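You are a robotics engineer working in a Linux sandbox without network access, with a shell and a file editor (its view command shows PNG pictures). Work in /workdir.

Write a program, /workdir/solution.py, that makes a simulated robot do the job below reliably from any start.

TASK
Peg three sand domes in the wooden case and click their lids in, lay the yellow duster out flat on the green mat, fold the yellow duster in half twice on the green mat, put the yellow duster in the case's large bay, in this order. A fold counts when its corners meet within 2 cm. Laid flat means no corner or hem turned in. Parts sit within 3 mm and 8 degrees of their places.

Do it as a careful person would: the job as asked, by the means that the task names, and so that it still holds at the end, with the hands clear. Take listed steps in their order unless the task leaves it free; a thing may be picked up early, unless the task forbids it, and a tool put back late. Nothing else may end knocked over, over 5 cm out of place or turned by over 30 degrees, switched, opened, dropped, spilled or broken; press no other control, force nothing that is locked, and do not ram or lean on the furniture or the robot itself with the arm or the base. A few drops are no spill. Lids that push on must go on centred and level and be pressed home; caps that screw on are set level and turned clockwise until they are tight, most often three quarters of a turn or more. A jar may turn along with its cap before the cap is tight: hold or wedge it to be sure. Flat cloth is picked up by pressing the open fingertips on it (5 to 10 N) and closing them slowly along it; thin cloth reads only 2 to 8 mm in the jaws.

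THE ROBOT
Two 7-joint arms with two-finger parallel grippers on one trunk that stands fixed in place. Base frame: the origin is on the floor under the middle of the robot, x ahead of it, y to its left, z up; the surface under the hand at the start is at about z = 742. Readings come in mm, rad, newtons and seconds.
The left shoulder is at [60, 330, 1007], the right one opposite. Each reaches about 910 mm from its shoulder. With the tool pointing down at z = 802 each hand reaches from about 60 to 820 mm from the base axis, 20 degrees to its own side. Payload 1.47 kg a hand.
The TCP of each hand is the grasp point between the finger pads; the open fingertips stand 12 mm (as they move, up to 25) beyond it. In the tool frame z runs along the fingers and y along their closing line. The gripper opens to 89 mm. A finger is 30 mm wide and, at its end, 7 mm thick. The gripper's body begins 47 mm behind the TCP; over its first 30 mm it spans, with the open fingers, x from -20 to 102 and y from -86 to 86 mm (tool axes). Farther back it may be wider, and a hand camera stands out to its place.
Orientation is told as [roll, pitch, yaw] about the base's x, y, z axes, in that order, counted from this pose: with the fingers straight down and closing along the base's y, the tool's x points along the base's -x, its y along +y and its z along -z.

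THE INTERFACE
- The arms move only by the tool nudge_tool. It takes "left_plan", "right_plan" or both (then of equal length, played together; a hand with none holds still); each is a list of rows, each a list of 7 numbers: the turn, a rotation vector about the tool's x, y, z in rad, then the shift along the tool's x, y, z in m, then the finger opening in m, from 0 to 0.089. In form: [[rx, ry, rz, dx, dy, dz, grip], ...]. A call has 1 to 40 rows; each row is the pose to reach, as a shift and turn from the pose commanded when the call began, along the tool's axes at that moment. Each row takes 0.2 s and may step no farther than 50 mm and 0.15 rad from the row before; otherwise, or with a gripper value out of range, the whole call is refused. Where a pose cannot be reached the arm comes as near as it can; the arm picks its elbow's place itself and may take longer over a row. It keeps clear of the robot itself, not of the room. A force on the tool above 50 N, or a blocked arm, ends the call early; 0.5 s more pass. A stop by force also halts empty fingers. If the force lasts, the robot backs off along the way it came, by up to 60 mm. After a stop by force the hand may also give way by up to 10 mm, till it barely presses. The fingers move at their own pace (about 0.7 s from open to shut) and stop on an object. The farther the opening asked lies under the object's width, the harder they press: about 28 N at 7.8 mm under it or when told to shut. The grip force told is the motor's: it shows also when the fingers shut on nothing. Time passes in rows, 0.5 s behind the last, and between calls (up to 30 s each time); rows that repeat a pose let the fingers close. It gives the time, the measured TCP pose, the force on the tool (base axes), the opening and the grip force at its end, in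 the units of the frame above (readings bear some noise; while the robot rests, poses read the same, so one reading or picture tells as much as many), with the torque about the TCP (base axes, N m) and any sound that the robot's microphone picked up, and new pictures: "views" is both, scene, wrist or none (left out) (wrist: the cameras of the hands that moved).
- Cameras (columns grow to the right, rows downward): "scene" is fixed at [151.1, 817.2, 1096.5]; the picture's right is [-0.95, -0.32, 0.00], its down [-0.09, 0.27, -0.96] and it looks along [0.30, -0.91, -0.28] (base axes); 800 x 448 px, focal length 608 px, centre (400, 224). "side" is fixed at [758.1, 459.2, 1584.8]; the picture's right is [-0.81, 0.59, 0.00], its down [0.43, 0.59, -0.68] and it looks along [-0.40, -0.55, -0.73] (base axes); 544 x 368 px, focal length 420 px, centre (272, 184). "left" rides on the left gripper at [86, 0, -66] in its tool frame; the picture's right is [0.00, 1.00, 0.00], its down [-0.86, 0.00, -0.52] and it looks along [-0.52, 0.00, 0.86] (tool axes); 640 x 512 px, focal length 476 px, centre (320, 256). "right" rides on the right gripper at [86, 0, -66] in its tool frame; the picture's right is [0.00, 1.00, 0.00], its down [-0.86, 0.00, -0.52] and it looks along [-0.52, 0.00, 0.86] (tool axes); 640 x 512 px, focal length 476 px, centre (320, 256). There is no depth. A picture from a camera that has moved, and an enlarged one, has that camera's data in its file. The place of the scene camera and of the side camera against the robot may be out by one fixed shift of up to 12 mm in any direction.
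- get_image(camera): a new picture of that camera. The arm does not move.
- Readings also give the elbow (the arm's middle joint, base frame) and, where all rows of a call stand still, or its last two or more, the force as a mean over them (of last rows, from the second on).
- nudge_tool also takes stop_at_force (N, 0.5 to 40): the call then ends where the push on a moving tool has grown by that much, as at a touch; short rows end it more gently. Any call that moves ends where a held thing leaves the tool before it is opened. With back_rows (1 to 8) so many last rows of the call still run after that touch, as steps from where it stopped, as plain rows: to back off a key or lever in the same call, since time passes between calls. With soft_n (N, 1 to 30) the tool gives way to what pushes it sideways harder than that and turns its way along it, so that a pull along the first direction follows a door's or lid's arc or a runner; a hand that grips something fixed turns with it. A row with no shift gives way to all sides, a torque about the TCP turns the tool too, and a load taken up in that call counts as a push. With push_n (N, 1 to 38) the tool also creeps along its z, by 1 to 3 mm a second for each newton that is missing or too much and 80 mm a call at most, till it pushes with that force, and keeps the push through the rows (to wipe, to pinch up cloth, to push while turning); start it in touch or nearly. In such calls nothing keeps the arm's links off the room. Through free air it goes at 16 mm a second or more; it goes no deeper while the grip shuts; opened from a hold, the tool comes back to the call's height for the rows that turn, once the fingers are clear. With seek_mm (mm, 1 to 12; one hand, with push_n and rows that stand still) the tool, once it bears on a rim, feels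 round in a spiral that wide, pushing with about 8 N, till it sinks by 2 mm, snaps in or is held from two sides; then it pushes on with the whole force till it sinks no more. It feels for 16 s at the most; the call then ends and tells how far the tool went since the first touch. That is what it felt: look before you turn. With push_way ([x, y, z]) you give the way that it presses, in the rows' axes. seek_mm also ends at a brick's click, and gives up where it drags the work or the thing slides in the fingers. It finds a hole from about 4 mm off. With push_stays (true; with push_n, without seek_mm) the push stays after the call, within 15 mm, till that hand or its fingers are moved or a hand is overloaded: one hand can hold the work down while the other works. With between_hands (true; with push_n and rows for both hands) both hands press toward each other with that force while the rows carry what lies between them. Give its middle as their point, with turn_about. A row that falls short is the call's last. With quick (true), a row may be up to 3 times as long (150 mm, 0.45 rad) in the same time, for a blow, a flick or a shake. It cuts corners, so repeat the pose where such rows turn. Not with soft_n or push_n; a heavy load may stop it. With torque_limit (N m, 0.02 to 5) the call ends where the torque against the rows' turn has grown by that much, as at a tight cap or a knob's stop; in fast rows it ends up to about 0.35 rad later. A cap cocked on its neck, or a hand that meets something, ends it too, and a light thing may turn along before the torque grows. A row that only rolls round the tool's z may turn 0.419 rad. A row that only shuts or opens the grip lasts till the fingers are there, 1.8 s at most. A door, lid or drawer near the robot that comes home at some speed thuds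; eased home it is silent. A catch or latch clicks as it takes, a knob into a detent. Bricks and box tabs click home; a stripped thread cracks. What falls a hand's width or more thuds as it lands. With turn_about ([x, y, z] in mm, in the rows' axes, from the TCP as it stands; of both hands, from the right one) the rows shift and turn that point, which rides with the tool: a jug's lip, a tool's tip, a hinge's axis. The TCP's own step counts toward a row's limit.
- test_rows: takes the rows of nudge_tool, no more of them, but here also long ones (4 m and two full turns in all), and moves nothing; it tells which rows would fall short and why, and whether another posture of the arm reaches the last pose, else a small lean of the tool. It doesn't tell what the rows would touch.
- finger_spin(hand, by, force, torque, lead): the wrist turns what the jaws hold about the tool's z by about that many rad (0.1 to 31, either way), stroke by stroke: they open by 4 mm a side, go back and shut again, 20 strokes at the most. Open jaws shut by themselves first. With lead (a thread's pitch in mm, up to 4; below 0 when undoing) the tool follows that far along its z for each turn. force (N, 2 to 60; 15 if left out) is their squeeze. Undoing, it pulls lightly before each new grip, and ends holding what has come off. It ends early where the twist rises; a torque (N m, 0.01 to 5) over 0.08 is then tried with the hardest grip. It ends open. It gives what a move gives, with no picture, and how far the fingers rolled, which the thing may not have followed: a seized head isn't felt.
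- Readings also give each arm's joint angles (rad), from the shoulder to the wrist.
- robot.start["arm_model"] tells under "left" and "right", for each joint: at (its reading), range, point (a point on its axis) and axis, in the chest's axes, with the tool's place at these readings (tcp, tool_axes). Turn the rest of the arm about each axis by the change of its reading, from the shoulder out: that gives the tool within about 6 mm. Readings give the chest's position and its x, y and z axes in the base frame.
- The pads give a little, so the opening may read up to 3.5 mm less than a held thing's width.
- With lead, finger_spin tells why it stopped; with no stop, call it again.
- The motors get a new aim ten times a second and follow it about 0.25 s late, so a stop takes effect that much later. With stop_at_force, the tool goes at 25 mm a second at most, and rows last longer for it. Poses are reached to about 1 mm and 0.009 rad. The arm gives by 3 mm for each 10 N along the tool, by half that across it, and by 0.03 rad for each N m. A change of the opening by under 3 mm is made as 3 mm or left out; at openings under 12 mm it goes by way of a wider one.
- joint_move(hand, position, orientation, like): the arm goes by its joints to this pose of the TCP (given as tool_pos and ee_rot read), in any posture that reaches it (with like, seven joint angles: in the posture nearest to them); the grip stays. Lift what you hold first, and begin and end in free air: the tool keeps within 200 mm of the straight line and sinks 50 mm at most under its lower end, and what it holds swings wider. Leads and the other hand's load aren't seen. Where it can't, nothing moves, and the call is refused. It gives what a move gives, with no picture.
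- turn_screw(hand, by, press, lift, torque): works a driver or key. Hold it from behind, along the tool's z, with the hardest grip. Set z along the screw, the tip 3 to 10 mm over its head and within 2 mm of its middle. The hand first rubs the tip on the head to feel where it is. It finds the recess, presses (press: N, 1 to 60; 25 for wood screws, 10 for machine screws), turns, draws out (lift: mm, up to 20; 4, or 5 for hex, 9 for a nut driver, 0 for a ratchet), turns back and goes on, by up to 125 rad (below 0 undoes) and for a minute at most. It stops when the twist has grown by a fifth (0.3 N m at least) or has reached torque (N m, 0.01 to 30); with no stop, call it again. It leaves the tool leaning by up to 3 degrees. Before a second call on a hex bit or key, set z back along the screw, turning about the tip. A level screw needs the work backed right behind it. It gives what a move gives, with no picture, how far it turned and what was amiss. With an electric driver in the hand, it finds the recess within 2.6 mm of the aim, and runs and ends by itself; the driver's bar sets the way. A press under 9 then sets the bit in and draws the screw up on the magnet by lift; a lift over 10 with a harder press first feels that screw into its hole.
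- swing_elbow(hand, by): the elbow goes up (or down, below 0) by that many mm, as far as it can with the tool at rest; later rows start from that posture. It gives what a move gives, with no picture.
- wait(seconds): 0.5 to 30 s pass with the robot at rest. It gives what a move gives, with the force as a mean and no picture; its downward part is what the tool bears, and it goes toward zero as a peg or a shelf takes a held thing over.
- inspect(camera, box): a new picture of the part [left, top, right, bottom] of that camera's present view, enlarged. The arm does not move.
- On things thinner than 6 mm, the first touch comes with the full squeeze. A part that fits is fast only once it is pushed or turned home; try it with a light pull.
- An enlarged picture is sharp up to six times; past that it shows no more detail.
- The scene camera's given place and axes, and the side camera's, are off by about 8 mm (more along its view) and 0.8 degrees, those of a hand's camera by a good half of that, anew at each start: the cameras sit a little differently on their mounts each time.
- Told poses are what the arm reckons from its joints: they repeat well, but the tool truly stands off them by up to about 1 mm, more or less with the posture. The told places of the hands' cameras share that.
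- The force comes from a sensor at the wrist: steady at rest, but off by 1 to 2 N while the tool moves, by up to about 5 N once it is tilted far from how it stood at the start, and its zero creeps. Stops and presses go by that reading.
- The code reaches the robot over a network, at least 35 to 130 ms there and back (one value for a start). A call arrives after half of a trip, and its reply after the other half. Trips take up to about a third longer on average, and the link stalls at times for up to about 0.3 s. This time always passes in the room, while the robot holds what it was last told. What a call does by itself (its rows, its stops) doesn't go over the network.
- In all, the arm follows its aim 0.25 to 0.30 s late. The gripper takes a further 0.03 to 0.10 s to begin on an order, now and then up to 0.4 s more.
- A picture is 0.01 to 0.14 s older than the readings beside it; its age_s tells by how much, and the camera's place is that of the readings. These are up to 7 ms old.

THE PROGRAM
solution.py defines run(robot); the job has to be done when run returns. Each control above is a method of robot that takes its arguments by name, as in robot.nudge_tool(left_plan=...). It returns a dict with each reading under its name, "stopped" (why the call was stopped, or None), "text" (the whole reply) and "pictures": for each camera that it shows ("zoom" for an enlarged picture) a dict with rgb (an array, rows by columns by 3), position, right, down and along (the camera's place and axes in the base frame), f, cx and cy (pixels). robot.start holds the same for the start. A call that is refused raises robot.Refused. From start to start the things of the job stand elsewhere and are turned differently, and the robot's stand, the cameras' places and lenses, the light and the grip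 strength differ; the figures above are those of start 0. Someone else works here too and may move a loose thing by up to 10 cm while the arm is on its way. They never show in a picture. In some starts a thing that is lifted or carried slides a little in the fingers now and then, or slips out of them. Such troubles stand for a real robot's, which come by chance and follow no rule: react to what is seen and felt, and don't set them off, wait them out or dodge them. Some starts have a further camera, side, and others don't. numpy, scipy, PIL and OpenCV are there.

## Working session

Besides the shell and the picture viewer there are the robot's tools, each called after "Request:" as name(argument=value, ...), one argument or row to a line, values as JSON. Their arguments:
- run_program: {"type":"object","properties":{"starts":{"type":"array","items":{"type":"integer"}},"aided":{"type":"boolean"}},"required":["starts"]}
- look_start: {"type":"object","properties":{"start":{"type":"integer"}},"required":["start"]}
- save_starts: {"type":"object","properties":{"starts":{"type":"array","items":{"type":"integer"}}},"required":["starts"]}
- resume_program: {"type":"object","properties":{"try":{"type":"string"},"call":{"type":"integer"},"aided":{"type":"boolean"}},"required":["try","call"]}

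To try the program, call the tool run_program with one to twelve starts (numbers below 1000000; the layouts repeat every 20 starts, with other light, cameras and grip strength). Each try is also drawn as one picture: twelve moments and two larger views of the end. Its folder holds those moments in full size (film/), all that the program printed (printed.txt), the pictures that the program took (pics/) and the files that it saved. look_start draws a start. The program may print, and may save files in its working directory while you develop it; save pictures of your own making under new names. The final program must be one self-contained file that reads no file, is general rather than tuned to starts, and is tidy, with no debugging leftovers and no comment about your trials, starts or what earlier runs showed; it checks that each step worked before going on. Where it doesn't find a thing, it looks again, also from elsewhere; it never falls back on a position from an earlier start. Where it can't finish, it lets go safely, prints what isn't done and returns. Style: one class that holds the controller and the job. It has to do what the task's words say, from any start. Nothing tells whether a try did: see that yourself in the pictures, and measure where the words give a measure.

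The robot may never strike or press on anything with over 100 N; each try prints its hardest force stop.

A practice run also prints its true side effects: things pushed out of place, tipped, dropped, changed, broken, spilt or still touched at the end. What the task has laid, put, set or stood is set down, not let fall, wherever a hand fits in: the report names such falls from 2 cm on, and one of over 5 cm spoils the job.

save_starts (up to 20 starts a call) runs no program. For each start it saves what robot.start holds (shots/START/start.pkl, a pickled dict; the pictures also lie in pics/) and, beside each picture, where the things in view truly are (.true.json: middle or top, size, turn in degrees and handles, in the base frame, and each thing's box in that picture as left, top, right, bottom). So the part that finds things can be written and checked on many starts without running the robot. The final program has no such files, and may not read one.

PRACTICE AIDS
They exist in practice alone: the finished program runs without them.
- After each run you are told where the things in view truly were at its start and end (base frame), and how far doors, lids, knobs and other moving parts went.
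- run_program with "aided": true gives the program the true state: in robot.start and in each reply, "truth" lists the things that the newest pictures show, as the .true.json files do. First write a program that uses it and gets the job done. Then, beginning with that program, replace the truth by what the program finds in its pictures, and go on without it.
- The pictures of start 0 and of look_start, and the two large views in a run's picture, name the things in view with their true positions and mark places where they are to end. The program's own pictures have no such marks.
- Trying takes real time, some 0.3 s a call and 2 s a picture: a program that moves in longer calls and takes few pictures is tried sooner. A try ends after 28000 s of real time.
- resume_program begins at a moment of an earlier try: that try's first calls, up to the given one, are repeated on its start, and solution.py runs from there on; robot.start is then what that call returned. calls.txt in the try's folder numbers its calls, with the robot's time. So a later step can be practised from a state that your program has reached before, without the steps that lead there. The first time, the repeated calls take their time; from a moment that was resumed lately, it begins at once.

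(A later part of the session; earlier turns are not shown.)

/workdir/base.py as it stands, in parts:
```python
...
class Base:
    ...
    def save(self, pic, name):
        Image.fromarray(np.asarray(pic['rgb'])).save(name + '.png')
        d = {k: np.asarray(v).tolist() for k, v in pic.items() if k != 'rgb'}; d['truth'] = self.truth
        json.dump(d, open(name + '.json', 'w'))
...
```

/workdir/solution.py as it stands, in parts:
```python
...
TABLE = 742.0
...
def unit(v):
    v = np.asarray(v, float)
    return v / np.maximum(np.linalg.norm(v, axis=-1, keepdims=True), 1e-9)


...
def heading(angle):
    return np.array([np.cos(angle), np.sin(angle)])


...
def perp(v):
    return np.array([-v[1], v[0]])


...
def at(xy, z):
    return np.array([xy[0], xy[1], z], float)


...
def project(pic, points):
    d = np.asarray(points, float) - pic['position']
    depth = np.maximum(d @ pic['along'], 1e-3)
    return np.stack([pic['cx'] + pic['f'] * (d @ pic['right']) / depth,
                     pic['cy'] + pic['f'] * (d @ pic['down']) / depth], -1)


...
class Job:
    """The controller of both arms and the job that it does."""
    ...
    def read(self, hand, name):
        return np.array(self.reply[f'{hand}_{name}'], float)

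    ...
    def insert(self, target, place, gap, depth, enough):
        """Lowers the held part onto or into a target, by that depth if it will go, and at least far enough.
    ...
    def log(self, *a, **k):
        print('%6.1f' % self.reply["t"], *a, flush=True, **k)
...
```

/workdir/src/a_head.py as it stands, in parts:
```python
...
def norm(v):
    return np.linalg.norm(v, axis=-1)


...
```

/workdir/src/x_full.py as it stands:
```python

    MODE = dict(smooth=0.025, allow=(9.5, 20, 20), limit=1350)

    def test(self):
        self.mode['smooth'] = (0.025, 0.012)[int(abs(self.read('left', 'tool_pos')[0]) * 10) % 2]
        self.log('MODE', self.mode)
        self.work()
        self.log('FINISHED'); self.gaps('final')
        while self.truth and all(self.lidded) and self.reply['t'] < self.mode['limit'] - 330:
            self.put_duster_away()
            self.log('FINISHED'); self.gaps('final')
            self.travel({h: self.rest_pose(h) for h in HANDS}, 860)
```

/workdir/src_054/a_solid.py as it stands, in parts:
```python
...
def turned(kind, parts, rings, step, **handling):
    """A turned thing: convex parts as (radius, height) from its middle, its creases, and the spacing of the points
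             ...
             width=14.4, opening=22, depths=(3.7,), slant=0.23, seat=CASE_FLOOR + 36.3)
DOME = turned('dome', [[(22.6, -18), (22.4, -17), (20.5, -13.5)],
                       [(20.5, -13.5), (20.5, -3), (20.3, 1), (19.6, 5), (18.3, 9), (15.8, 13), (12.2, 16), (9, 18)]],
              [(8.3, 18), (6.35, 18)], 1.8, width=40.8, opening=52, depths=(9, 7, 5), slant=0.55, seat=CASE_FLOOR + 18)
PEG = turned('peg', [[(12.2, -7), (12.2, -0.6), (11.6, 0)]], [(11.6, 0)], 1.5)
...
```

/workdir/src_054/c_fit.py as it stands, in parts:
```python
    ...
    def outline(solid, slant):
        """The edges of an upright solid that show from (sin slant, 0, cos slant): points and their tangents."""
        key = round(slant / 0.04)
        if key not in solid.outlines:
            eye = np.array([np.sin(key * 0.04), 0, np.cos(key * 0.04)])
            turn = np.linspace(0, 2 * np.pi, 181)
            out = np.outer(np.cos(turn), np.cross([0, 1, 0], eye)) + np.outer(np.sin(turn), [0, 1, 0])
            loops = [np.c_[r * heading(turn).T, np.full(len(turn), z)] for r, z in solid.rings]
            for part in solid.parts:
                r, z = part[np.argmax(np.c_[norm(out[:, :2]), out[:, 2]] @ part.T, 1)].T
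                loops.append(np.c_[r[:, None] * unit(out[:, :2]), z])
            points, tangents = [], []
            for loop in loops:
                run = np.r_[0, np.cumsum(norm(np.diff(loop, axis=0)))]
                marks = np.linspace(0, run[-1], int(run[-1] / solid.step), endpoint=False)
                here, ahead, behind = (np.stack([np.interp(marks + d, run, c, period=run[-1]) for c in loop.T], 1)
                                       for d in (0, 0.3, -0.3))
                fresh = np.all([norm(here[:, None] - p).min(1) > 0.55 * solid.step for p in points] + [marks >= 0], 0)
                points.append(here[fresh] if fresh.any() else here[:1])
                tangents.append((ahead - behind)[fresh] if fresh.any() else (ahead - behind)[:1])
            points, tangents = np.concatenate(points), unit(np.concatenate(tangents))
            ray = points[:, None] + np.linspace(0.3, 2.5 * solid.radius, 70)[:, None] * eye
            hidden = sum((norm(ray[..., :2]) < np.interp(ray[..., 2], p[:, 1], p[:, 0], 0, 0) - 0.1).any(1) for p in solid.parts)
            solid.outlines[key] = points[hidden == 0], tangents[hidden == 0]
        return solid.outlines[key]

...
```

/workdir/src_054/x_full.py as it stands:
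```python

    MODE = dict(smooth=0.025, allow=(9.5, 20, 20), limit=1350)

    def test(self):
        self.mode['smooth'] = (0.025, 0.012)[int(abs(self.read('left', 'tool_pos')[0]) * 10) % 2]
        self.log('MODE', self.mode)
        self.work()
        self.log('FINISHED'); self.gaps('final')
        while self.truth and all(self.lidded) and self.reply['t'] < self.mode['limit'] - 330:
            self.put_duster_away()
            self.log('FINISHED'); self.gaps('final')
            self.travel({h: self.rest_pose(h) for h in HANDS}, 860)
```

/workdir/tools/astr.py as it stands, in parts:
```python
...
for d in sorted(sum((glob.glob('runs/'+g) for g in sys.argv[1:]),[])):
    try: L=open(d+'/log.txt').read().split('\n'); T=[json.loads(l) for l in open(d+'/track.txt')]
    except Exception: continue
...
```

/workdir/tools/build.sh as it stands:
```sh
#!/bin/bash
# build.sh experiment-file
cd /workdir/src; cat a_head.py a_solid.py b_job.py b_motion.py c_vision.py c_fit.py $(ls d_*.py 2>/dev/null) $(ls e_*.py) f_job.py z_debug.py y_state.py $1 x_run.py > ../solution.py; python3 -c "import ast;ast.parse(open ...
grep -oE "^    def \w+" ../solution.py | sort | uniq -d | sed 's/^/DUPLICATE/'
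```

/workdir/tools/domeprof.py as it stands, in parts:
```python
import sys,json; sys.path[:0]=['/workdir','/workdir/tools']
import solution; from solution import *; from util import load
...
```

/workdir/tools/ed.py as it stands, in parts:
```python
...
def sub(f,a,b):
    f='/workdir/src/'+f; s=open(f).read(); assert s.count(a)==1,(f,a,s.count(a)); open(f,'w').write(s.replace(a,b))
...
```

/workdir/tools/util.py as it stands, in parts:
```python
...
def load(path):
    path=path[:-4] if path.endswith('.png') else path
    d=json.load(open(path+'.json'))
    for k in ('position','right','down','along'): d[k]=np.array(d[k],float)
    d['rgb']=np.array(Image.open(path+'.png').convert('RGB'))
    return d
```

```bash
cd /workdir; sed -i 's|M=np.array(r\[h+._wrist_torque.\])@ax|M=np.array(r[h+"_wrist_torque"])@ax-np.cross([0,0,(25-13*(r[h+"_width"]/89)**2.5)/1000],F@ax)|; s|roll%6.3f.%(F\[2\],\(.*\),ax\[2,1\]))|z%6.1f'"'"'%(F[2],\1,r[h+"_tool_pos"][2]-(25-13*(r[h+"_width"]/89)**2.5)-742))|' tools/astr.py; python3 tools/astr.py '046*' '047*' '054*' | awk '$3>=27' | cut -c1-170 | awk 'NR==4||NR==6||NR==8||NR==10||NR==12||NR==15||NR==17||NR==20||NR==21||NR==24||NR==26||NR>31'
```

```text
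046:104 343.5 27 | Fz  6.9 Mx/F   18 My/F -16 z   1.5 | Fz  8.1 Mx/F    5 My/F -20 z   0.9 pitch 0.09 w 2.6 [23, 27, 24, 54]
046:106 425.8 27 | Fz  9.7 Mx/F   37 My/F -17 z   1.0 | Fz  8.6 Mx/F   10 My/F -14 z   0.6 pitch 0.08 w 4.3 [31, 22, 44, 50]
046:107 444.6 27 | Fz 12.7 Mx/F    7 My/F -25 z   1.7 | Fz  7.3 Mx/F    4 My/F -17 z   1.3 pitch 0.09 w 4.3 [24, 40, 1, 1]
046:108 555.0 27 | Fz  7.0 Mx/F  -11 My/F -13 z   1.6 | Fz  8.6 Mx/F  -10 My/F -14 z   1.6 pitch 0.09 w 10.1 [24, 42, 5, 22]
046:110 438.7 27 | Fz 12.4 Mx/F   17 My/F -13 z   1.1 | Fz  7.9 Mx/F   -7 My/F -16 z   1.2 pitch 0.08 w 4.9 [22, 34, 35, 61]
046:111 415.7 27 | Fz  6.8 Mx/F   13 My/F -12 z   2.5 | Fz  7.3 Mx/F    2 My/F -20 z   2.2 pitch 0.09 w 2.0 [24, 6, 35, 22]
046:116 351.1 27 | Fz 10.6 Mx/F   34 My/F -15 z   1.2 | Fz  7.0 Mx/F   17 My/F  -6 z   0.9 pitch 0.08 w 6.7 [29, 36, 53, 56]
046:119 613.6 27 | Fz 10.0 Mx/F   12 My/F -16 z   1.3 | Fz  7.5 Mx/F    1 My/F -21 z   1.1 pitch 0.08 w 1.6 [25, 1, 43, 31]
046:119 626.0 31 | Fz 10.7 Mx/F   15 My/F -20 z   1.5 | Fz  8.6 Mx/F   -1 My/F -23 z   1.0 pitch 0.07 w 4.1 [28, 2, 42, 43]
047:125 388.1 27 | Fz  9.9 Mx/F   36 My/F  -2 z   1.6 | Fz  9.3 Mx/F   14 My/F -10 z   1.2 pitch 0.08 w 6.4 [7, 1, 31, 34]
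047:126 379.7 27 | Fz  6.7 Mx/F   10 My/F  -5 z   1.1 | Fz  8.2 Mx/F    9 My/F -15 z   0.9 pitch 0.08 w 3.6 [4, 5, 19, 12]
054:140 775.8 27 | Fz 11.6 Mx/F    5 My/F -27 z   1.1 | Fz  7.4 Mx/F  -15 My/F -35 z   0.7 pitch 0.08 w 2.4 [40, 2, 37, 37]
054:142 913.5 27 | Fz 11.2 Mx/F   38 My/F -27 z   2.0 | Fz  8.8 Mx/F    6 My/F -32 z   1.5 pitch 0.09 w 2.8 [31, 31, 29, 42]
054:144 709.5 27 | Fz  9.0 Mx/F   21 My/F -19 z   1.8 | Fz  7.5 Mx/F   -0 My/F -16 z   1.3 pitch 0.08 w 6.4 [41, 62, 49, 40]
054:148 1282.5 27 | Fz  8.6 Mx/F   56 My/F -17 z   0.1 | Fz  6.8 Mx/F   17 My/F -19 z  -0.1 pitch 0.09 w 3.2 [33, 72, 36, 42]
054:151 817.8 27 | Fz  6.9 Mx/F   16 My/F  21 z   1.6 | Fz  8.1 Mx/F    3 My/F   6 z   1.3 pitch 0.08 w 3.7 [39, 15, 39, 37]
054:153 980.4 27 | Fz  8.6 Mx/F   30 My/F -14 z   1.7 | Fz  9.3 Mx/F   12 My/F -11 z   1.6 pitch 0.08 w 3.6 [29, 20, 38, 35]
054:154 593.3 27 | Fz 10.8 Mx/F   16 My/F -13 z   1.6 | Fz  7.6 Mx/F    0 My/F -18 z   1.3 pitch 0.08 w 7.3 [30, 35, 52, 58]
054:156 1168.7 27 | Fz  7.5 Mx/F   38 My/F -20 z   1.4 | Fz  7.8 Mx/F    7 My/F -23 z   1.1 pitch 0.08 w 5.3 [48, 50, 35, 22]
054:159 791.1 27 | Fz  9.5 Mx/F   27 My/F -11 z   1.8 | Fz  7.8 Mx/F   -8 My/F -16 z   1.1 pitch 0.08 w 2.4 [26, 38, 48, 1]
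```

```bash
cd /workdir; cat tools/util.py | head -30; cat > tools/missed.py <<'E'
import sys,glob,re,json,ast,numpy as np,cv2
sys.path.insert(0,'/workdir'); sys.path.insert(0,'/workdir/tools')
from solution import *
import util
tiles=[]
J=Job.__new__(Job)
for d in sorted(glob.glob('runs/054*')):
    L=open(d+'/log.txt').read().split('\n')
    pics=[(f,json.load(open(f))['t']) for f in glob.glob(d+'/p*z*take_corners_left.json')]
    for i,l in enumerate(L):
        m=re.match(r'\s*(\S+) corner left 27 \[(.*?)\] (?:\[(.*?)\]|None)',l)
        if not m: continue
        c=np.array((m.group(3) or m.group(2)).split(),float)
        lf=[s for s in L[i:i+12] if ' lifted ' in s][0]; t=float(lf.split()[0]); yaw=float(re.search(r'o\[(.*?),',lf).group(1))
        f=min(pics,key=lambda p:abs(p[1]-t))[0]
        pic=util.load(f[:-5]+'.png') if 0 else {k:np.array(v) for k,v in json.load(open(f)).items() if k!='truth'}
        im=np.array(Image.open(f[:-5]+'.png').convert('RGB')); into=heading(yaw)
        for u in range(0,50,10):
            for v in range(-u,u+1,10):
                p=project(pic,at(c+into*u+perp(into)*v,TABLE+1)); cv2.circle(im,tuple(np.round(p).astype(int)),4,(255,0,0) if u%20==0 else (0,0,255),-1)
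        cv2.putText(im,d[-3:],(10,40),0,1.3,(255,255,255),3)
        tiles.append(cv2.resize(im,(500,400)))
while len(tiles)%3: tiles.append(0*tiles[0])
Image.fromarray(np.vstack([np.hstack(tiles[i:i+3]) for i in range(0,len(tiles),3)])).save('m.png')
E
python3 tools/missed.py
```

```text
import json, numpy as np, cv2
from PIL import Image
def load(path):
    path=path[:-4] if path.endswith('.png') else path
    d=json.load(open(path+'.json'))
    for k in ('position','right','down','along'): d[k]=np.array(d[k],float)
    d['rgb']=np.array(Image.open(path+'.png').convert('RGB'))
    return d
```

View /workdir/m.png

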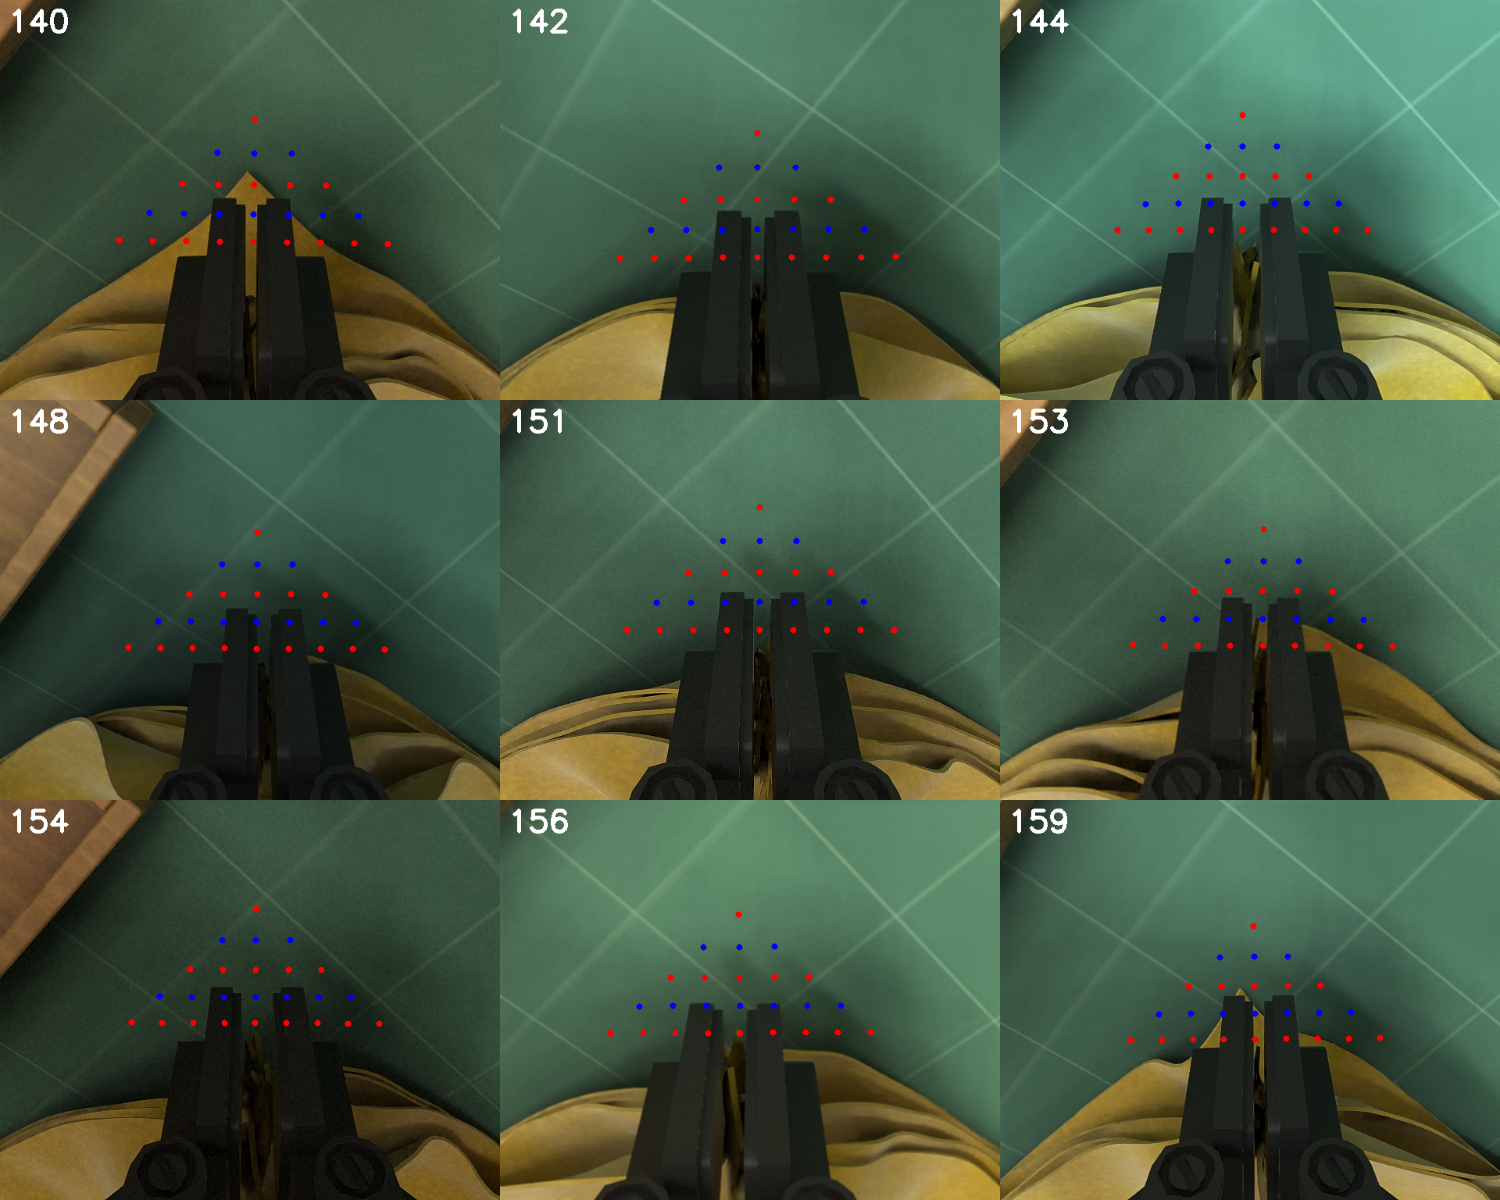

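```bash
cd /workdir; cat > tools/f2.py <<'E'
import sys,glob,re,ast,numpy as np
for d in sorted(sum((glob.glob('runs/'+g) for g in sys.argv[1:]),[])):
    L=open(d+'/log.txt').read().split('\n')
    for i,l in enumerate(L):
        if not re.search(r'GAPS fold1',l): continue
        seg=[]
        for s in L[i+1:]:
            if 'GAPS fold1' in s or 'ROUND' in s: break
            seg.append(s)
        tp=[np.array(ast.literal_eval(s.split('pinched')[1])) for s in seg if 'TRUE pinched' in s]
        if not tp: continue
        up=np.argsort(tp[0][:,0])[:2]; lo=np.argsort(tp[0][:,0])[2:]
        up=up[np.argsort(tp[0][up,2])]; lo=lo[np.argsort(tp[0][lo,2])]   # up[0]: bottom of near end -> top ; lo[0] bottom
        out=[]
        for s in seg:
            m=re.search(r'(GAPS (\w+)|TRUE (end)) (\[\[.*?\]\])',s)
            if m:
                c=np.array(ast.literal_eval(m.group(4))); r=c-c[lo[0]]
                mx=np.linalg.norm(c[:,None]-c,axis=2).max()
                out.append('   %-6s L2 %4d%4d%3d  L3 %4d%4d%3d  L4 %4d%4d%3d  max %d'%(m.group(2) or 'end',*r[lo[1]],*r[up[1]],*r[up[0]],mx))
        print(d,l.split()[0]); print('\n'.join(out))
E
python3 tools/f2.py '054*' | grep -v "bay \|final"
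```

```text
runs/054_start140 673.5
   end    L2   13  -6  3  L3   -2 -29 39  L4   -7 -31 34  max 48
   freed  L2   14  -6  2  L3   -6  19 13  L4    0   4  2  max 33
   end    L2   13  -6  2  L3   -1   7 14  L4    4  -7  3  max 22
   freed  L2   13  -6  2  L3   -1   6 13  L4    4  -8  3  max 21
   raw    L2   13  -6  2  L3   -1   6 13  L4    4  -8  3  max 21
   slid   L2   14  -7  2  L3   -2   6 14  L4    4  -6  3  max 23
   fold2  L2   13  -6  2  L3   -1   7  5  L4    3  -4  3  max 19
   end    L2   64 103 33  L3   68 106 36  L4   63 101 34  max 130
   freed  L2   93 106  2  L3   80 119  0  L4   86 112  3  max 143
   bay0   L2   93 106  2  L3   80 119  0  L4   86 112  3  max 143
runs/054_start140 1310.7

runs/054_start142 803.5
   end    L2   -2  -2  8  L3  -15 -37 35  L4  -24 -52 27  max 63
   freed  L2   -2  -2  8  L3   -8  10 28  L4  -26 -36 36  max 57
   end    L2   -2  -2  8  L3   12 -12 20  L4  -13 -48 34  max 60
   freed  L2   -2  -1  7  L3   14 -12 11  L4    1  -4 12  max 21
   raw    L2   -2  -1  7  L3   14 -12 11  L4    1  -4 12  max 21
   slid   L2   -4  -2  7  L3   14 -12 12  L4   -2  -2 10  max 22
   fold2  L2   -2  -1  6  L3   14 -17  5  L4   -4   1  6  max 25
   end    L2    0   0  3  L3    1   1  2  L4    1   0 14  max 14
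   freed  L2    3   0  5  L3   16   0  2  L4    5   0 10  max 16
   bay0   L2    3   0  5  L3   16   0  2  L4    5   0 10  max 16
runs/054_start144 594.0
   end    L2    1  -3  1  L3  -14 -25 42  L4  -16 -42 26  max 51
   freed  L2    1  -3  2  L3    0  10  5  L4   -9  -8 23  max 27
   end    L2    1  -3  1  L3    6  -3  8  L4   -2 -20 20  max 28
   freed  L2    2  -2  1  L3    8  -6  9  L4   -2 -22 20  max 29
   raw    L2    2  -2  1  L3    8  -6  9  L4   -2 -22 20  max 29
   slid   L2    1  -2  1  L3    7  -5  9  L4   -1 -21 20  max 29
   fold2  L2    0  -2  1  L3    8  -4  7  L4    0 -18 13  max 22
   end    L2   -2   2 -1  L3    4   1  7  L4   -8  -8 24  max 27
   freed  L2   -4   3 -1  L3   -4   6  1  L4   -8  -4 17  max 19
   bay0   L2   -4   3 -1  L3   -4   6  1  L4   -8  -4 17  max 19
runs/054_start148 1179.2
   end    L2    3  -1  1  L3  -22 -17 38  L4   -8 -43 35  max 56
   freed  L2    4  -1  3  L3    3   0  4  L4  -20 -30 34  max 49
   end    L2    4  -1  3  L3   11 -15  6  L4  -16 -44 34  max 57
   freed  L2    3  -1  3  L3   11 -14  6  L4  -17 -46 34  max 59
   raw    L2    3  -1  3  L3   11 -14  6  L4  -17 -46 34  max 59
   slid   L2    4  -1  2  L3   11 -14  5  L4  -15 -46 33  max 58
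   fold2  L2    5  -2  1  L3   14 -10 -1  L4  -14 -14 37  max 47
runs/054_start151 695.1
   end    L2    0  -3  2  L3  -27 -29 34  L4  -22 -37 36  max 56
   freed  L2    0  -3  2  L3   -8 -12 27  L4   -8 -12 32  max 35
   end    L2    0  -3  2  L3   -3 -27 24  L4   -2 -27 27  max 38
   freed  L2    0  -3  2  L3   -2 -26 22  L4   -2 -26 26  max 36
   raw    L2    0  -3  2  L3   -2 -26 22  L4   -2 -26 26  max 36
   slid   L2    1  -3  2  L3    3 -23 20  L4    1 -22 24  max 32
   fold2  L2    1  -2  2  L3    5 -14  8  L4    2 -13 10  max 16
   end    L2    3  16 21  L3   -3   8 22  L4   -1  10 23  max 26
   freed  L2   32  -3  2  L3   29  -1  8  L4   20  11 17  max 32
   bay0   L2   32  -3  2  L3   29  -1  8  L4   20  11 17  max 32
runs/054_start153 857.1
   end    L2    7  -4  5  L3  -23 -25 35  L4  -20 -32 33  max 50
   freed  L2    8  -5  5  L3   -1  -7 21  L4    5  -5 16  max 22
   end    L2    8  -5  5  L3    4 -18 15  L4   11 -22 16  max 29
   freed  L2    8  -5  5  L3    4 -18 15  L4   12 -22 16  max 29
   raw    L2    8  -5  5  L3    4 -18 15  L4   12 -22 16  max 29
   slid   L2    7  -4  5  L3    2 -17 13  L4   11 -20 15  max 27
   fold2  L2    8  -4  3  L3   10 -18  6  L4   14 -18  4  max 23
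   end    L2    2   0  8  L3    1  -6 20  L4   -1  -6 16  max 20
   freed  L2   -2   4  2  L3   -8   3  7  L4   -1  -2  2  max 11
   bay0   L2   -2   4  2  L3   -8   3  7  L4   -1  -2  2  max 11
runs/054_start154 484.0
   end    L2    3  -3  5  L3  -18 -35 29  L4  -15 -37 30  max 49
   freed  L2    4  -2  4  L3    0   6 14  L4   -4 -19 25  max 31
   end    L2    3  -3  5  L3    8 -11 13  L4    1 -35 24  max 42
   freed  L2    3  -2  6  L3    7 -12 14  L4    1 -35 24  max 42
   raw    L2    3  -2  6  L3    7 -12 14  L4    1 -35 24  max 42
   slid   L2    3  -2  6  L3    9 -10 14  L4    5 -33 24  max 41
   fold2  L2    4  -2  3  L3   10  -7  7  L4   -3   2 15  max 17
   end    L2    2   5  4  L3   12   9 22  L4    5   4 33  max 33
   freed  L2    5  -3  1  L3    1   8  4  L4  -10  10 12  max 22
   bay0   L2    5  -3  1  L3    1   8  4  L4  -10  10 12  max 22
runs/054_start155 1180.3
   end    L2    5  -5  4  L3  -97 -81  1  L4  -17 -48 25  max 127
   freed  L2    5  -6  3  L3  -97 -82  2  L4  -25  16 35  max 127
   end    L2    6  -5  2  L3  -95 -85  1  L4  -17  23 13  max 133
   freed  L2    6  -5  3  L3  -94 -85  1  L4  -16  23 13  max 133
   raw    L2    6  -5  3  L3  -94 -85  1  L4  -16  23 13  max 133
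   slid   L2    5  -6  3  L3  -99 -81  1  L4  -18  24  9  max 132
   fold2  L2    6  -6  2  L3  -99 -81  2  L4  -18  23  6  max 131
runs/054_start156 729.2

runs/054_start156 1052.5
   end    L2    6  -7  2  L3  -12 -37 36  L4  -25 -28 26  max 53
   freed  L2    6  -8  3  L3   -5  -2 34  L4   -8  -1 24  max 34
   end    L2    6  -8  3  L3    4 -17 29  L4    0 -17 19  max 33
   freed  L2    6  -8  2  L3    5 -14 26  L4    1 -15 16  max 29
   raw    L2    6  -8  2  L3    5 -14 26  L4    1 -15 16  max 29
   slid   L2    8  -6  2  L3    6 -13 26  L4    2 -14 16  max 29
   fold2  L2    8  -7  2  L3    1   1  9  L4    4  -9  8  max 12
   end    L2   17   6 11  L3   21   8 23  L4   19   3 26  max 32
   freed  L2    9   0  9  L3    3  10 19  L4    0   6 18  max 21
   bay0   L2    9   0  9  L3    3  10 19  L4    0   6 18  max 21
runs/054_start159 682.6
   end    L2    6  -5 11  L3  -22 -13 38  L4   -5 -43 34  max 55
   freed  L2    6  -5 11  L3    7  -1 13  L4   -6   3 28  max 28
   end    L2    8  -5  6  L3   21 -22 13  L4   10 -17 27  max 33
   freed  L2    8  -5  7  L3   22 -22 13  L4   10 -17 28  max 34
   raw    L2    8  -5  7  L3   22 -22 13  L4   10 -17 28  max 34
   slid   L2    8  -5  7  L3   22 -20 13  L4   13 -12 19  max 32
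   fold2  L2    8  -5  5  L3   22 -22  7  L4   16 -16 15  max 31
   end    L2   50 104 21  L3   51 103 32  L4   58 107 42  max 128
   freed  L2   56 108  0  L3   72 108  4  L4   68 120  8  max 138
   bay0   L2   56 108  0  L3   72 108  4  L4   68 120  8  max 138
```

```bash
cd /workdir; for s in 140 142 144 148 151 153 154 155 156 159; do echo "== $s"; grep " pull \|MISS astride" runs/054_start$s/log.txt | cut -c8-60 | tr '\n' ';' | sed 's/ pull//g'; echo; done; grep "FOLDED\|TROUBLE\|pinched" runs/054_start155/log.txt | tail -12 | cut -c1-180; grep -A14 "729.2 GAPS fold1" runs/054_start156/log.txt | cut -c1-170 | grep -v "press\|worked\|shut\|stance"; grep "TROUBLE" runs/054_start156/log.txt
```

```text
== 140
pull -0.5 0.0 [2.8, 2.0];pull -0.2 0.0 [2.8, 1.6];pull -0.1 0.0 [2.8, 1.6];pull -0.3 0.0 [2.8, 1.6];pull 0.7 0.0 [2.8, 1.6];
== 142
pull 0.5 0.0 [2.8, 1.9];pull 3.1 0.0 [2.8, 1.6];pull 2.7 0.3 [2.8, 1.6];pull 1.5 0.5 [2.8, 1.6];pull 3.3 0.5 [2.8, 1.9];
== 144
MISS astride right 1.6;pull -0.2 0.0 [2.9, 1.6];pull 1.9 0.0 [2.9, 1.6];pull 3.6 0.0 [2.9, 1.6];pull 5.7 0.7 [2.9, 1.6];pull 9.4 2.6 [2.9, 1.6];
== 148
pull 0.0 0.0 [2.3, 2.3];pull 0.6 0.0 [2.3, 2.3];pull 2.3 0.0 [2.3, 2.3];pull 2.7 0.0 [2.3, 2.1];pull 6.2 0.1 [2.3, 2.1];MISS astride right 0.0;MISS astride right 0.0;
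== 151
MISS astride right 0.0;pull 3.2 0.0 [4.1, 1.9];pull 4.9 0.4 [4.1, 1.9];pull 3.2 1.9 [4.1, 1.9];pull 0.5 2.3 [4.1, 1.9];pull 2.2 2.3 [4.1, 1.9];
== 153
MISS astride right 1.6;pull 0.8 0.0 [2.8, 2.0];pull 2.4 0.0 [2.8, 2.0];pull 2.2 0.0 [2.8, 2.0];pull 3.6 0.0 [2.8, 2.0];pull 7.9 0.7 [2.8, 2.0];
== 154
pull -0.0 0.0 [3.1, 2.4];pull 0.5 0.0 [3.1, 2.1];pull 0.7 0.0 [3.1, 2.1];pull 0.1 0.0 [2.8, 2.1];pull -0.1 0.0 [3.1, 2.1];
== 155
pull -0.1 0.0 [2.5, 2.0];pull 0.4 0.0 [2.0, 2.0];pull 0.9 0.0 [2.0, 2.0];pull 0.7 0.0 [2.0, 2.0];pull 0.8 0.0 [2.0, 2.0];
== 156
MISS astride right 0.0;MISS astride right 0.0;pull -0.8 0.0 [2.4, 1.9];pull -0.4 0.0 [2.4, 1.9];pull 0.0 0.0 [2.4, 1.9];pull -0.2 0.0 [2.4, 1.9];pull 1.3 0.0 [2.4, 1.9];
== 159
pull -0.1 0.0 [2.9, 2.9];pull 0.2 0.0 [2.9, 2.9];pull 0.6 0.0 [2.9, 2.9];pull 0.2 0.0 [2.9, 2.9];pull 0.4 0.0 [2.9, 2.9];
 545.6 FOLDED fold1 off 11.8 [330. 156.] over [9.0, -2.0, 5.0, -4.0] wavy 10 blunt [2.0, 12.0, 3.0, 8.0] skew 6 rucks 278
 561.6 FOLDED fold1 off 10.0 [330. 156.] over [9.0, -1.0, 6.0, -5.0] wavy 9 blunt [10.0, 3.0, 8.0, 3.0] skew 6 rucks 149
 576.9 FOLDED fold1 off 9.6 [330. 156.] over [7.0, 2.0, 6.0, -4.0] wavy 9 blunt [10.0, 4.0, 7.0, 5.0] skew 7 rucks 0
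 576.9 TROUBLE! the duster's corners do not meet
1167.4 FOLDED fold1 off 11.0 [330. 156.] over [4.0, -9.0, 5.0, 0.0] wavy 11 blunt [1.0, 11.0, 5.0, 4.0] skew 12 rucks 383
1180.3 FOLDED fold1 off 6.3 [330. 156.] over [-2.0, -3.0, 3.0, -1.0] wavy 5 blunt [6.0, 4.0, 3.0, 2.0] skew 7 rucks 0
1197.7   TRUE pinched [[757, -44, 2], [752, -38, 1], [428, -49, 23], [467, -65, 44]]
1208.5   TRUE pinched [[757, -44, 2], [752, -38, 1], [435, -64, 21], [471, -69, 53]]
1239.0 FOLDED raw off 21.3 [165. 156.] over [-3.0, 4.0, 2.0, 25.0] wavy 14 blunt [2.0, 4.0, 3.0, 16.0] skew 10 rucks 104
1251.5 FOLDED slid off 21.6 [165. 156.] over [-1.0, 7.0, 2.0, 23.0] wavy 19 blunt [3.0, 3.0, 22.0, 2.0] skew 10 rucks 150
1275.0 FOLDED fold2 off 22.5 [165. 156.] over [-1.0, 7.0, 3.0, 22.0] wavy 18 blunt [3.0, 3.0, 22.0, 2.0] skew 10 rucks 0
1275.0 TROUBLE! the duster's corners do not meet
 729.2 GAPS fold1 [[-153, 25, 1], [142, -23, 4], [158, -27, 1], [-148, 26, 1]] near [5.0, 17.0, 17.0, 5.0] max 315
 729.2 PIC p019_zfold1_right
 729.2 PIC p020_zfold1_right
 729.2 SMOOTH [0. 0. 0. 0.] [5. 6. 3. 1.]
 732.9 astride left [-6.74 -0.07  0.04] 0
 732.9 astride right [-2.5  -0.06 -0.05] 0
 732.9 way [-6.74  0.15 -0.15] 25
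 738.0 corner left 23 [426. -82.] [427. -81.]
 787.3 TROUBLE! stopped in row 8 (right hand): the held thing left the tool; the commanded pose is now the measured one
```

```bash
cd /workdir; grep -h " in \[\|held \[\|on handle\|pressed\|TROUBLE\|collar\|grasp yaw\|STEP" runs/054_start146/log.txt | awk '$1>140' | cut -c1-150 | head -60; cat tools/ins.py | head -20
```

```text
 150.2 held [-0.2 -0.4 -0. ] dome [326.4  68.  827.2] tilt 1.6 az -2.19 match 0.41 score 32 
 156.7 in [0.3 0.3 0. ] l [328.2, 67.4, 787.0] o[-3.14, -0.01, 0.0] F[-0.1, 0.3, -0.1] w41.2 ff21.1
 159.4 held [0.2 0.  0. ] dome [326.7  68.6 828.3] tilt 0.4 az -1.23 match 0.67 score 81 
 166.0 in [0.3 0.4 0.8] l [328.1, 67.5, 787.8] o[-3.14, -0.0, 0.0] F[-0.1, -0.2, 0.0] w41.2 ff21.2
 168.7 held [ 0.  -0.2 -0.2] dome [327.   68.7 828.3] tilt 0.5 az 1.58 match 0.67 score 82 
 175.1 in [-0.1 -0.2  2.2] l [327.3, 66.2, 789.1] o[-3.14, -0.0, -0.01] F[0.0, -0.2, -0.1] w41.2 ff20.6
 177.8 held [-0.1  0.1 -0. ] dome [327.4  68.4 828.7] tilt 0.7 az 0.03 match 0.66 score 79 
 185.0 in [-0.2  0.5 -5.3] l [327.8, 67.6, 781.6] o[-3.14, 0.01, 0.01] F[0.3, 0.3, 0.3] w41.2 ff21.0
 195.4 STEP click the lids in
 206.9 grasp yaw -3.73 pitch 0.00 0.00 off 0.0 depth 3.7 gap 2.9 cost 0.0 [4 4 4 4 4]
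 220.5 held [-0.2 -0.1 -0.2] lid [327.8 -68.7 817.1] tilt 1.7 az 2.76 match 0.28 score 4 
 226.9 in [ 0.   0.8 -1.4] l [328.8, -68.2, 809.8] o[-3.14, -0.01, -0.0] F[0.5, 0.3, 0.3] w14.4 ff18.3
 232.5 collar [326.5 -68.1 784.3] 193.9 228.5 22
 237.1 on handle 2.7 l [326.4, -68.3, 818.4] o[-4.12, -0.0, 0.0] F[0.0, 0.0, 0.5] w0.0 ff17.4
 239.1 pressed 1.6 l [326.6, -68.5, 817.3] o[-4.12, 0.01, -0.0] F[-1.2, 1.2, 9.9] w0.0 ff17.6
 242.1 collar [326.8 -67.6 784.3] 183.7 209.0 19
 246.6 on handle 2.7 l [326.8, -68.3, 818.4] o[-4.12, -0.0, -0.0] F[0.1, 0.2, 1.0] w0.0 ff17.8
 249.1 pressed 0.3 l [325.8, -70.2, 816.0] o[-4.13, 0.01, -0.01] F[-3.1, 0.9, 16.4] w0.0 ff17.8
 251.9 collar [330.  -66.6 784.3] 166.8 194.5 17
 256.6 on handle 2.8 l [330.1, -66.6, 818.5] o[-4.11, 0.0, -0.0] F[-0.2, -0.2, 0.1] w0.0 ff17.8
 259.7 pressed 2.1 l [330.8, -67.8, 817.8] o[-4.11, 0.01, -0.01] F[-3.4, 6.7, 26.8] w0.0 ff18.6
 262.8 collar [326.5 -67.8 784.3] 204.7 227.5 23
 276.1 grasp yaw -3.53 pitch 0.00 0.00 off 0.0 depth 3.7 gap 2.9 cost 0.0 [4 4 4 4 4]
 289.4 held [-0.1 -0.1 -0. ] lid [327.2   2.1 816.3] tilt 1.1 az 2.52 match 0.29 score 6 
 290.9 held [ 0.3 -0.   0.2] lid [3.272e+02 6.000e-01 8.159e+02] tilt 0.2 az -1.38 match 0.66 score 66 
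 297.1 in [0.3 0.1 0.3] l [327.6, -1.4, 810.8] o[-3.14, 0.0, 0.01] F[0.2, -0.5, 0.3] w14.4 ff15.5
 299.6 held [-0.   0.2 -0. ] lid [ 3.269e+02 -7.000e-01  8.168e+02] tilt 0.4 az -1.71 match 0.67 score 69 
 305.9 in [ 0.9  0.  -0.4] l [328.3, -1.2, 810.0] o[-3.14, -0.01, 0.01] F[0.0, 0.6, 0.7] w14.4 ff15.0
 308.4 held [ 0.1 -0.  -0.1] lid [ 3.265e+02 -2.000e-01  8.166e+02] tilt 0.3 az -2.32 match 0.66 score 68 
 314.7 in [0.7 0.  0.4] l [327.7, -1.7, 810.7] o[-3.14, -0.0, 0.01] F[0.0, 0.1, 0.0] w14.4 ff15.1
 317.2 held [ 0.  -0.2 -0.1] lid [326.8  -0.  816.7] tilt 0.1 az 2.95 match 0.67 score 68 
 323.3 in [ 0.5 -0.2  1.1] l [328.2, -1.7, 811.4] o[-3.14, -0.0, 0.01] F[0.1, 0.0, 0.2] w14.4 ff15.2
 325.8 held [-0.1  0.   0.1] lid [3.268e+02 4.000e-01 8.166e+02] tilt 0.3 az -0.56 match 0.67 score 69 
 332.2 in [ 0.9  0.  -0.1] l [328.0, -1.2, 810.2] o[-3.14, -0.01, 0.01] F[0.3, 0.3, 0.9] w14.4 ff15.1
 333.3 TROUBLE a lid does not go in
 356.0 grasp yaw -3.48 pitch 0.00 0.00 off 0.0 depth 3.7 gap 3.0 cost 0.0 [4 4 4 4 4]
 369.6 held [-0.1  0.  -0.1] lid [323.7   8.2 817.7] tilt 2.1 az 2.03 match 0.28 score 5 
 371.2 held [-0.1 -0.2 -0.1] lid [ 3.269e+02 -2.000e-01  8.170e+02] tilt 0.5 az -1.91 match 0.66 score 67 
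 377.4 in [ 0.7  0.2 -0.2] l [327.8, -0.7, 809.9] o[-3.18, -0.01, -0.01] F[0.2, -0.1, 0.8] w14.0 ff16.1
 379.9 held [-0.2 -0.  -0.1] lid [3.266e+02 1.000e-01 8.171e+02] tilt 0.3 az 2.16 match 0.66 score 67 
 386.3 in [ 0.5  0.7 -0.1] l [327.7, -0.6, 809.9] o[-3.18, -0.0, -0.01] F[0.0, 0.0, 0.4] w14.0 ff15.4
 388.8 held [ 0.2 -0.  -0. ] lid [327.   -0.  816.6] tilt 0.2 az 0.69 match 0.67 score 68 
 394.9 in [-0.2 -0.1  1.5] l [326.6, -1.7, 811.5] o[-3.19, -0.01, -0.01] F[0.0, -0.2, 0.1] w14.0 ff15.9
 397.4 held [0.2 0.2 0.1] lid [3.274e+02 6.000e-01 8.168e+02] tilt 0.5 az 0.62 match 0.67 score 68 
 403.6 in [ 0.1 -0.2  0.4] l [327.5, -1.3, 810.5] o[-3.19, -0.0, 0.0] F[0.0, 0.0, 0.1] w14.0 ff15.4
 406.1 held [-0.1  0.1  0. ] lid [3.273e+02 3.000e-01 8.167e+02] tilt 0.2 az -2.24 match 0.67 score 68 
 412.5 in [ 0.7  0.1 -0.2] l [327.4, -0.6, 809.9] o[-3.19, -0.0, 0.0] F[0.0, -0.1, 0.6] w14.0 ff15.9
 413.6 TROUBLE a lid does not go in
 439.3 grasp yaw -3.24 pitch 0.00 0.00 off 0.0 depth 3.7 gap 3.0 cost 0.0 [4 4 4 4 4]
 452.8 held [-0.1  0.  -0.2] lid [ 3.270e+02 -4.000e-01  8.156e+02] tilt 2.6 az 1.94 match 0.27 score 4 
 459.0 in [ 0.3  0.  -1.4] l [327.9, -1.0, 809.9] o[-3.14, 0.0, 0.01] F[1.0, 0.2, 2.1] w14.0 ff19.7
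 464.5 collar [ 3.273e+02 -6.000e-01  7.843e+02] 218.8 212.5 18
 469.2 on handle 1.0 l [327.6, -0.4, 816.7] o[-4.03, -0.0, 0.0] F[0.2, 0.0, 0.8] w0.0 ff17.8
 471.5 pressed -1.0 l [327.9, -0.7, 814.7] o[-4.03, 0.0, 0.0] F[-0.3, 2.2, 10.2] w0.0 ff16.3 heard: snap
 474.4 collar [328.4   1.  784.3] 215.8 199.5 17
 485.4 grasp yaw -3.63 pitch 0.00 0.00 off 0.0 depth 3.7 gap 3.0 cost 0.0 [4 4 4 4 4]
 498.2 held [-0.1  0.  -0. ] lid [328.   68.7 816.5] tilt 1.3 az 1.94 match 0.27 score 4 
 499.8 held [ 0.3 -0.3  0.3] lid [326.9  68.3 816.2] tilt 0.2 az -0.76 match 0.64 score 64 
 505.8 in [ 0.  -0.6  1.1] l [327.1, 65.5, 812.5] o[-3.14, 0.0, 0.02] F[0.2, -0.2, 0.1] w14.4 ff18.5
 508.4 held [-0.1 -0.  -0.2] lid [326.9  68.6 816.7] tilt 0.4 az 1.40 match 0.66 score 66 
import re,sys,glob,numpy as np
num=lambda s:np.array([float(v) for v in re.findall(r'-?\d+\.?\d*(?:e[+-]\d+)?',s)])
for d in sys.argv[1:]:
    tgt=slid=last=None
    for l in open(d+'/log.txt'):
        m=re.findall(r'\[([^\]]*)\]',l)
        w=l.split()
        if len(w)<2: continue
        if w[1]=='gripped': print(d[-3:],'gripped',m[0],w[-2])
        if w[1]=='target': tgt=num(m[1]); kind=l.split(']')[1].split()[0]
        if w[1]=='line': last=num(m[0])
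        if w[1]=='in' and w[2][0]=='[':
            o=num(m[0]); p=num(m[1])
            print('  ',w[0],kind,'tool-target',np.round(p[:2]-tgt[:2],1),'aim',np.round(p[:2]-o[:2]-tgt[:2],1),'z',p[2],o[2],'line',last[:2])
```

```bash
cd /workdir; grep -H "on handle\|pressed" runs/04[3-9]*/log.txt runs/054*/log.txt | sed 's/runs.//; s/.log.txt://' | awk '/on handle/{h=$5} /pressed/{s=($0~/snap/); match($0,/F\[[^]]*\]/); if(!s|| prev) print $1,$2,"on",h,"pressed",$4,substr($0,RSTART,RLENGTH),s; else {n++; sum+=$4; if(h>mx)mx=h}; prev=!s} END{print n, sum/n, mx}'; cat tools/domefit.py | head -40
```

```text
054_start142 383.3 on 0.9 pressed 0.5 F[-0.6, 1.9, 10.6] 0
054_start142 470.6 on 1.0 pressed 0.4 F[-2.1, 0.7, 10.0] 0
054_start144 211.1 on 0.8 pressed -0.7 F[-1.3, 1.9, 9.9] 1
054_start146 239.1 on 2.7 pressed 1.6 F[-1.2, 1.2, 9.9] 0
054_start146 249.1 on 2.7 pressed 0.3 F[-3.1, 0.9, 16.4] 0
054_start146 259.7 on 2.8 pressed 2.1 F[-3.4, 6.7, 26.8] 0
054_start146 471.5 on 1.0 pressed -1.0 F[-0.3, 2.2, 10.2] 1
054_start156 388.0 on 0.9 pressed 0.4 F[-1.7, 0.9, 9.9] 0
054_start159 275.1 on 0.8 pressed -0.6 F[-0.8, 1.9, 11.7] 1
25 -0.86 1.2
import sys,json; sys.path[:0]=['/workdir','/workdir/tools']
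import solution; from solution import *; from util import load
from PIL import Image
job=Job.__new__(Job); job.log=lambda *a,**k:None
cal=np.array([-1.5, 4.2, 0.4, -3.9, 5.7, 3.1])
def L(n):
    p=load('runs/054_start158/pics/%s_zoom'%n); p['cx']-=0.5; p['cy']-=0.5
    return job.mounted(p,cal)
if len(sys.argv)>1: exec(sys.argv[1]); solution.DOME=DOME
outs=[]
for names in (['179'],['179','181'],['201'],['201','203']):
    pics=[L(n) for n in names]
    f=job.fit(DOME,pics,np.array([696.5,556.8,763.]),8)
    print(names,np.round(f.centre,1),round(np.degrees(f.tilt),1),round(bearing(f.axis),2),round(f.match,2),round(f.score))
    if len(names)==2:
        for p in pics:
            im=np.clip(np.sqrt(p['rgb']/255.)*300,0,255).astype(np.uint8).copy()
            for u,v in job.edges_of(DOME,p,f.centre,f.axis)[1]: cv2.circle(im,(int(u),int(v)),2,(255,0,0),-1)
            outs.append(cv2.resize(im,(640,512)))
Image.fromarray(np.vstack([np.hstack(outs[:2]),np.hstack(outs[2:])])).save('tmp/a.png')
```

```bash
cd /workdir; awk '$1>360 && $1<390' runs/054_start142/log.txt | grep -v "line\|slid\|target" | cut -c1-170; grep -n "snap" runs/054_start142/track.txt | python3 -c "
import sys,json
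for l in sys.stdin:
    r=json.loads(l.split(':',1)[1]); print(r['t'],r['left_tool_pos'],[x for x in r['text'] if 'snap' in x])"
```

```text
 363.0 held [ 0.   0.2 -0. ] lid [280.8 146.7 817. ] tilt 0.3 az -0.12 match 0.60 score 56 
 369.4 in [-0.   0.1 -2.1] l [278.7, 148.8, 809.8] o[-3.13, 0.01, -0.0] F[0.2, 0.0, 0.5] w14.3 ff23.4
 375.6 collar [279.1 148.  784.3] 231.7 228.0 21
 381.2 on handle 0.9 l [279.6, 148.1, 816.6] o[-3.83, 0.0, -0.0] F[-0.2, 0.8, 0.9] w0.0 ff22.1 heard: snap
 383.3 pressed 0.5 l [279.8, 147.7, 816.2] o[-3.83, 0.0, -0.0] F[-0.6, 1.9, 10.6] w0.0 ff21.5
 387.2 collar [279.3 148.  784.3] 228.9 217.5 21
 389.9 OVER case [391.89, 148.72, 0.01] board [355.26, 361.47, 0.01] {'dome': [], 'lid': [[573, 403]]}
227.6 [279.3, 81.8, 815.1] ['heard: snap']
381.2 [279.6, 148.1, 816.6] ['heard: snap']
468.5 [279.2, 216.1, 816.7] ['heard: snap']
```

```bash
cd /workdir; cp -r src src_055pre; cat > tools/e55.py <<'E'
from ed import *
sub('a_solid.py', """DOME = turned('dome', [[(22.6, -18), (22.4, -17), (20.5, -13.5)],
                       [(20.5, -13.5), (20.5, -3), (20.3, 1), (19.6, 5), (18.3, 9), (15.8, 13), (12.2, 16), (9, 18)]],
              [(8.3, 18), (6.35, 18)], 1.8, width""", """DOME = turned('dome', [[(22.6, -18), (17.2, -13)], [(19.7, -17.7), (19.7, 0)],
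                       [(20.4, -5), (20.3, 0), (19.5, 5), (18.1, 9), (15.8, 13), (12.5, 16), (9.3, 18)]],
              [(8.3, 18), (6.35, 18), (22.6, -18), (13, -18)], 1.8,
              width""")
sub('c_fit.py', """                fresh = np.all([norm(here[:, None] - p).min(1) > 0.55 * solid.step for p in points] + [marks >= 0], 0)
                points.append(here[fresh] if fresh.any() else here[:1])
                tangents.append((ahead - behind)[fresh] if fresh.any() else (ahead - behind)[:1])
            points, tangents = np.concatenate(points), unit(np.concatenate(tangents))
            ray = points[:, None] + np.linspace(0.3, 2.5 * solid.radius, 70)[:, None] * eye
            hidden = sum((norm(ray[..., :2]) < np.interp(ray[..., 2], p[:, 1], p[:, 0], 0, 0) - 0.1).any(1) for p in solid.parts)
            solid.outlines[key] = points[hidden == 0], tangents[hidden == 0]
""", """                ray = here[:, None] + np.linspace(0.3, 2.5 * solid.radius, 70)[:, None] * eye
                hidden = sum((norm(ray[..., :2]) < np.interp(ray[..., 2], p[:, 1], p[:, 0], 0, 0) - 0.1).any(1) for p in solid.parts)
                fresh = (hidden == 0) & (cdist(here, points).min(1, initial=99) > 0.55 * solid.step)
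                points, tangents = np.r_[points, here[fresh]], np.r_[tangents, unit(ahead - behind)[fresh]]
            solid.outlines[key] = points, tangents
""")
sub('c_fit.py', "            points, tangents = [], []\n", "            points = tangents = np.zeros((0, 3))\n")
E
cp solution.py tools/old054.py; python3 tools/e55.py 2>&1 || (cd tools; python3 e55.py); tools/build.sh x_full.py; python3 tools/domefit.py; ls runs/054_start146/pics | head -30; head -c 600 runs/054_start146/pics/$(ls runs/054_start146/pics | grep zoom.json | head -1)
```

```text
['179'] [696.7 557.6 763. ] 98.2 -2.23 0.77 100
['179', '181'] [696.8 557.5 762.6] 98.2 -2.23 0.75 197
['201'] [696.4 557.3 763.4] 98.3 -2.23 0.82 110
['201', '203'] [696.7 557.2 762.5] 98.2 -2.23 0.69 191
000_left.json
000_left.png
000_right.json
000_right.png
000_scene.json
000_scene.png
000_side.json
000_side.png
005_left.json
005_left.png
006_right.json
006_right.png
014_left.json
014_left.png
015_right.json
015_right.png
021_left.json
021_left.png
022_right.json
022_right.png
025_left.json
025_left.png
026_right.json
026_right.png
030_left.json
030_left.png
033_left.json
033_left.png
034_zoom.json
034_zoom.png
{"position": [299.1, 211.5, 986.7], "right": [-0.9881, 0.1538, -0.0012], "down": [0.1538, 0.9881, -0.0004], "along": [0.001, -0.0005, -1.0], "f": 1217.5, "cx": 317.4, "cy": 263.7, "age_s": 0.023}
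```

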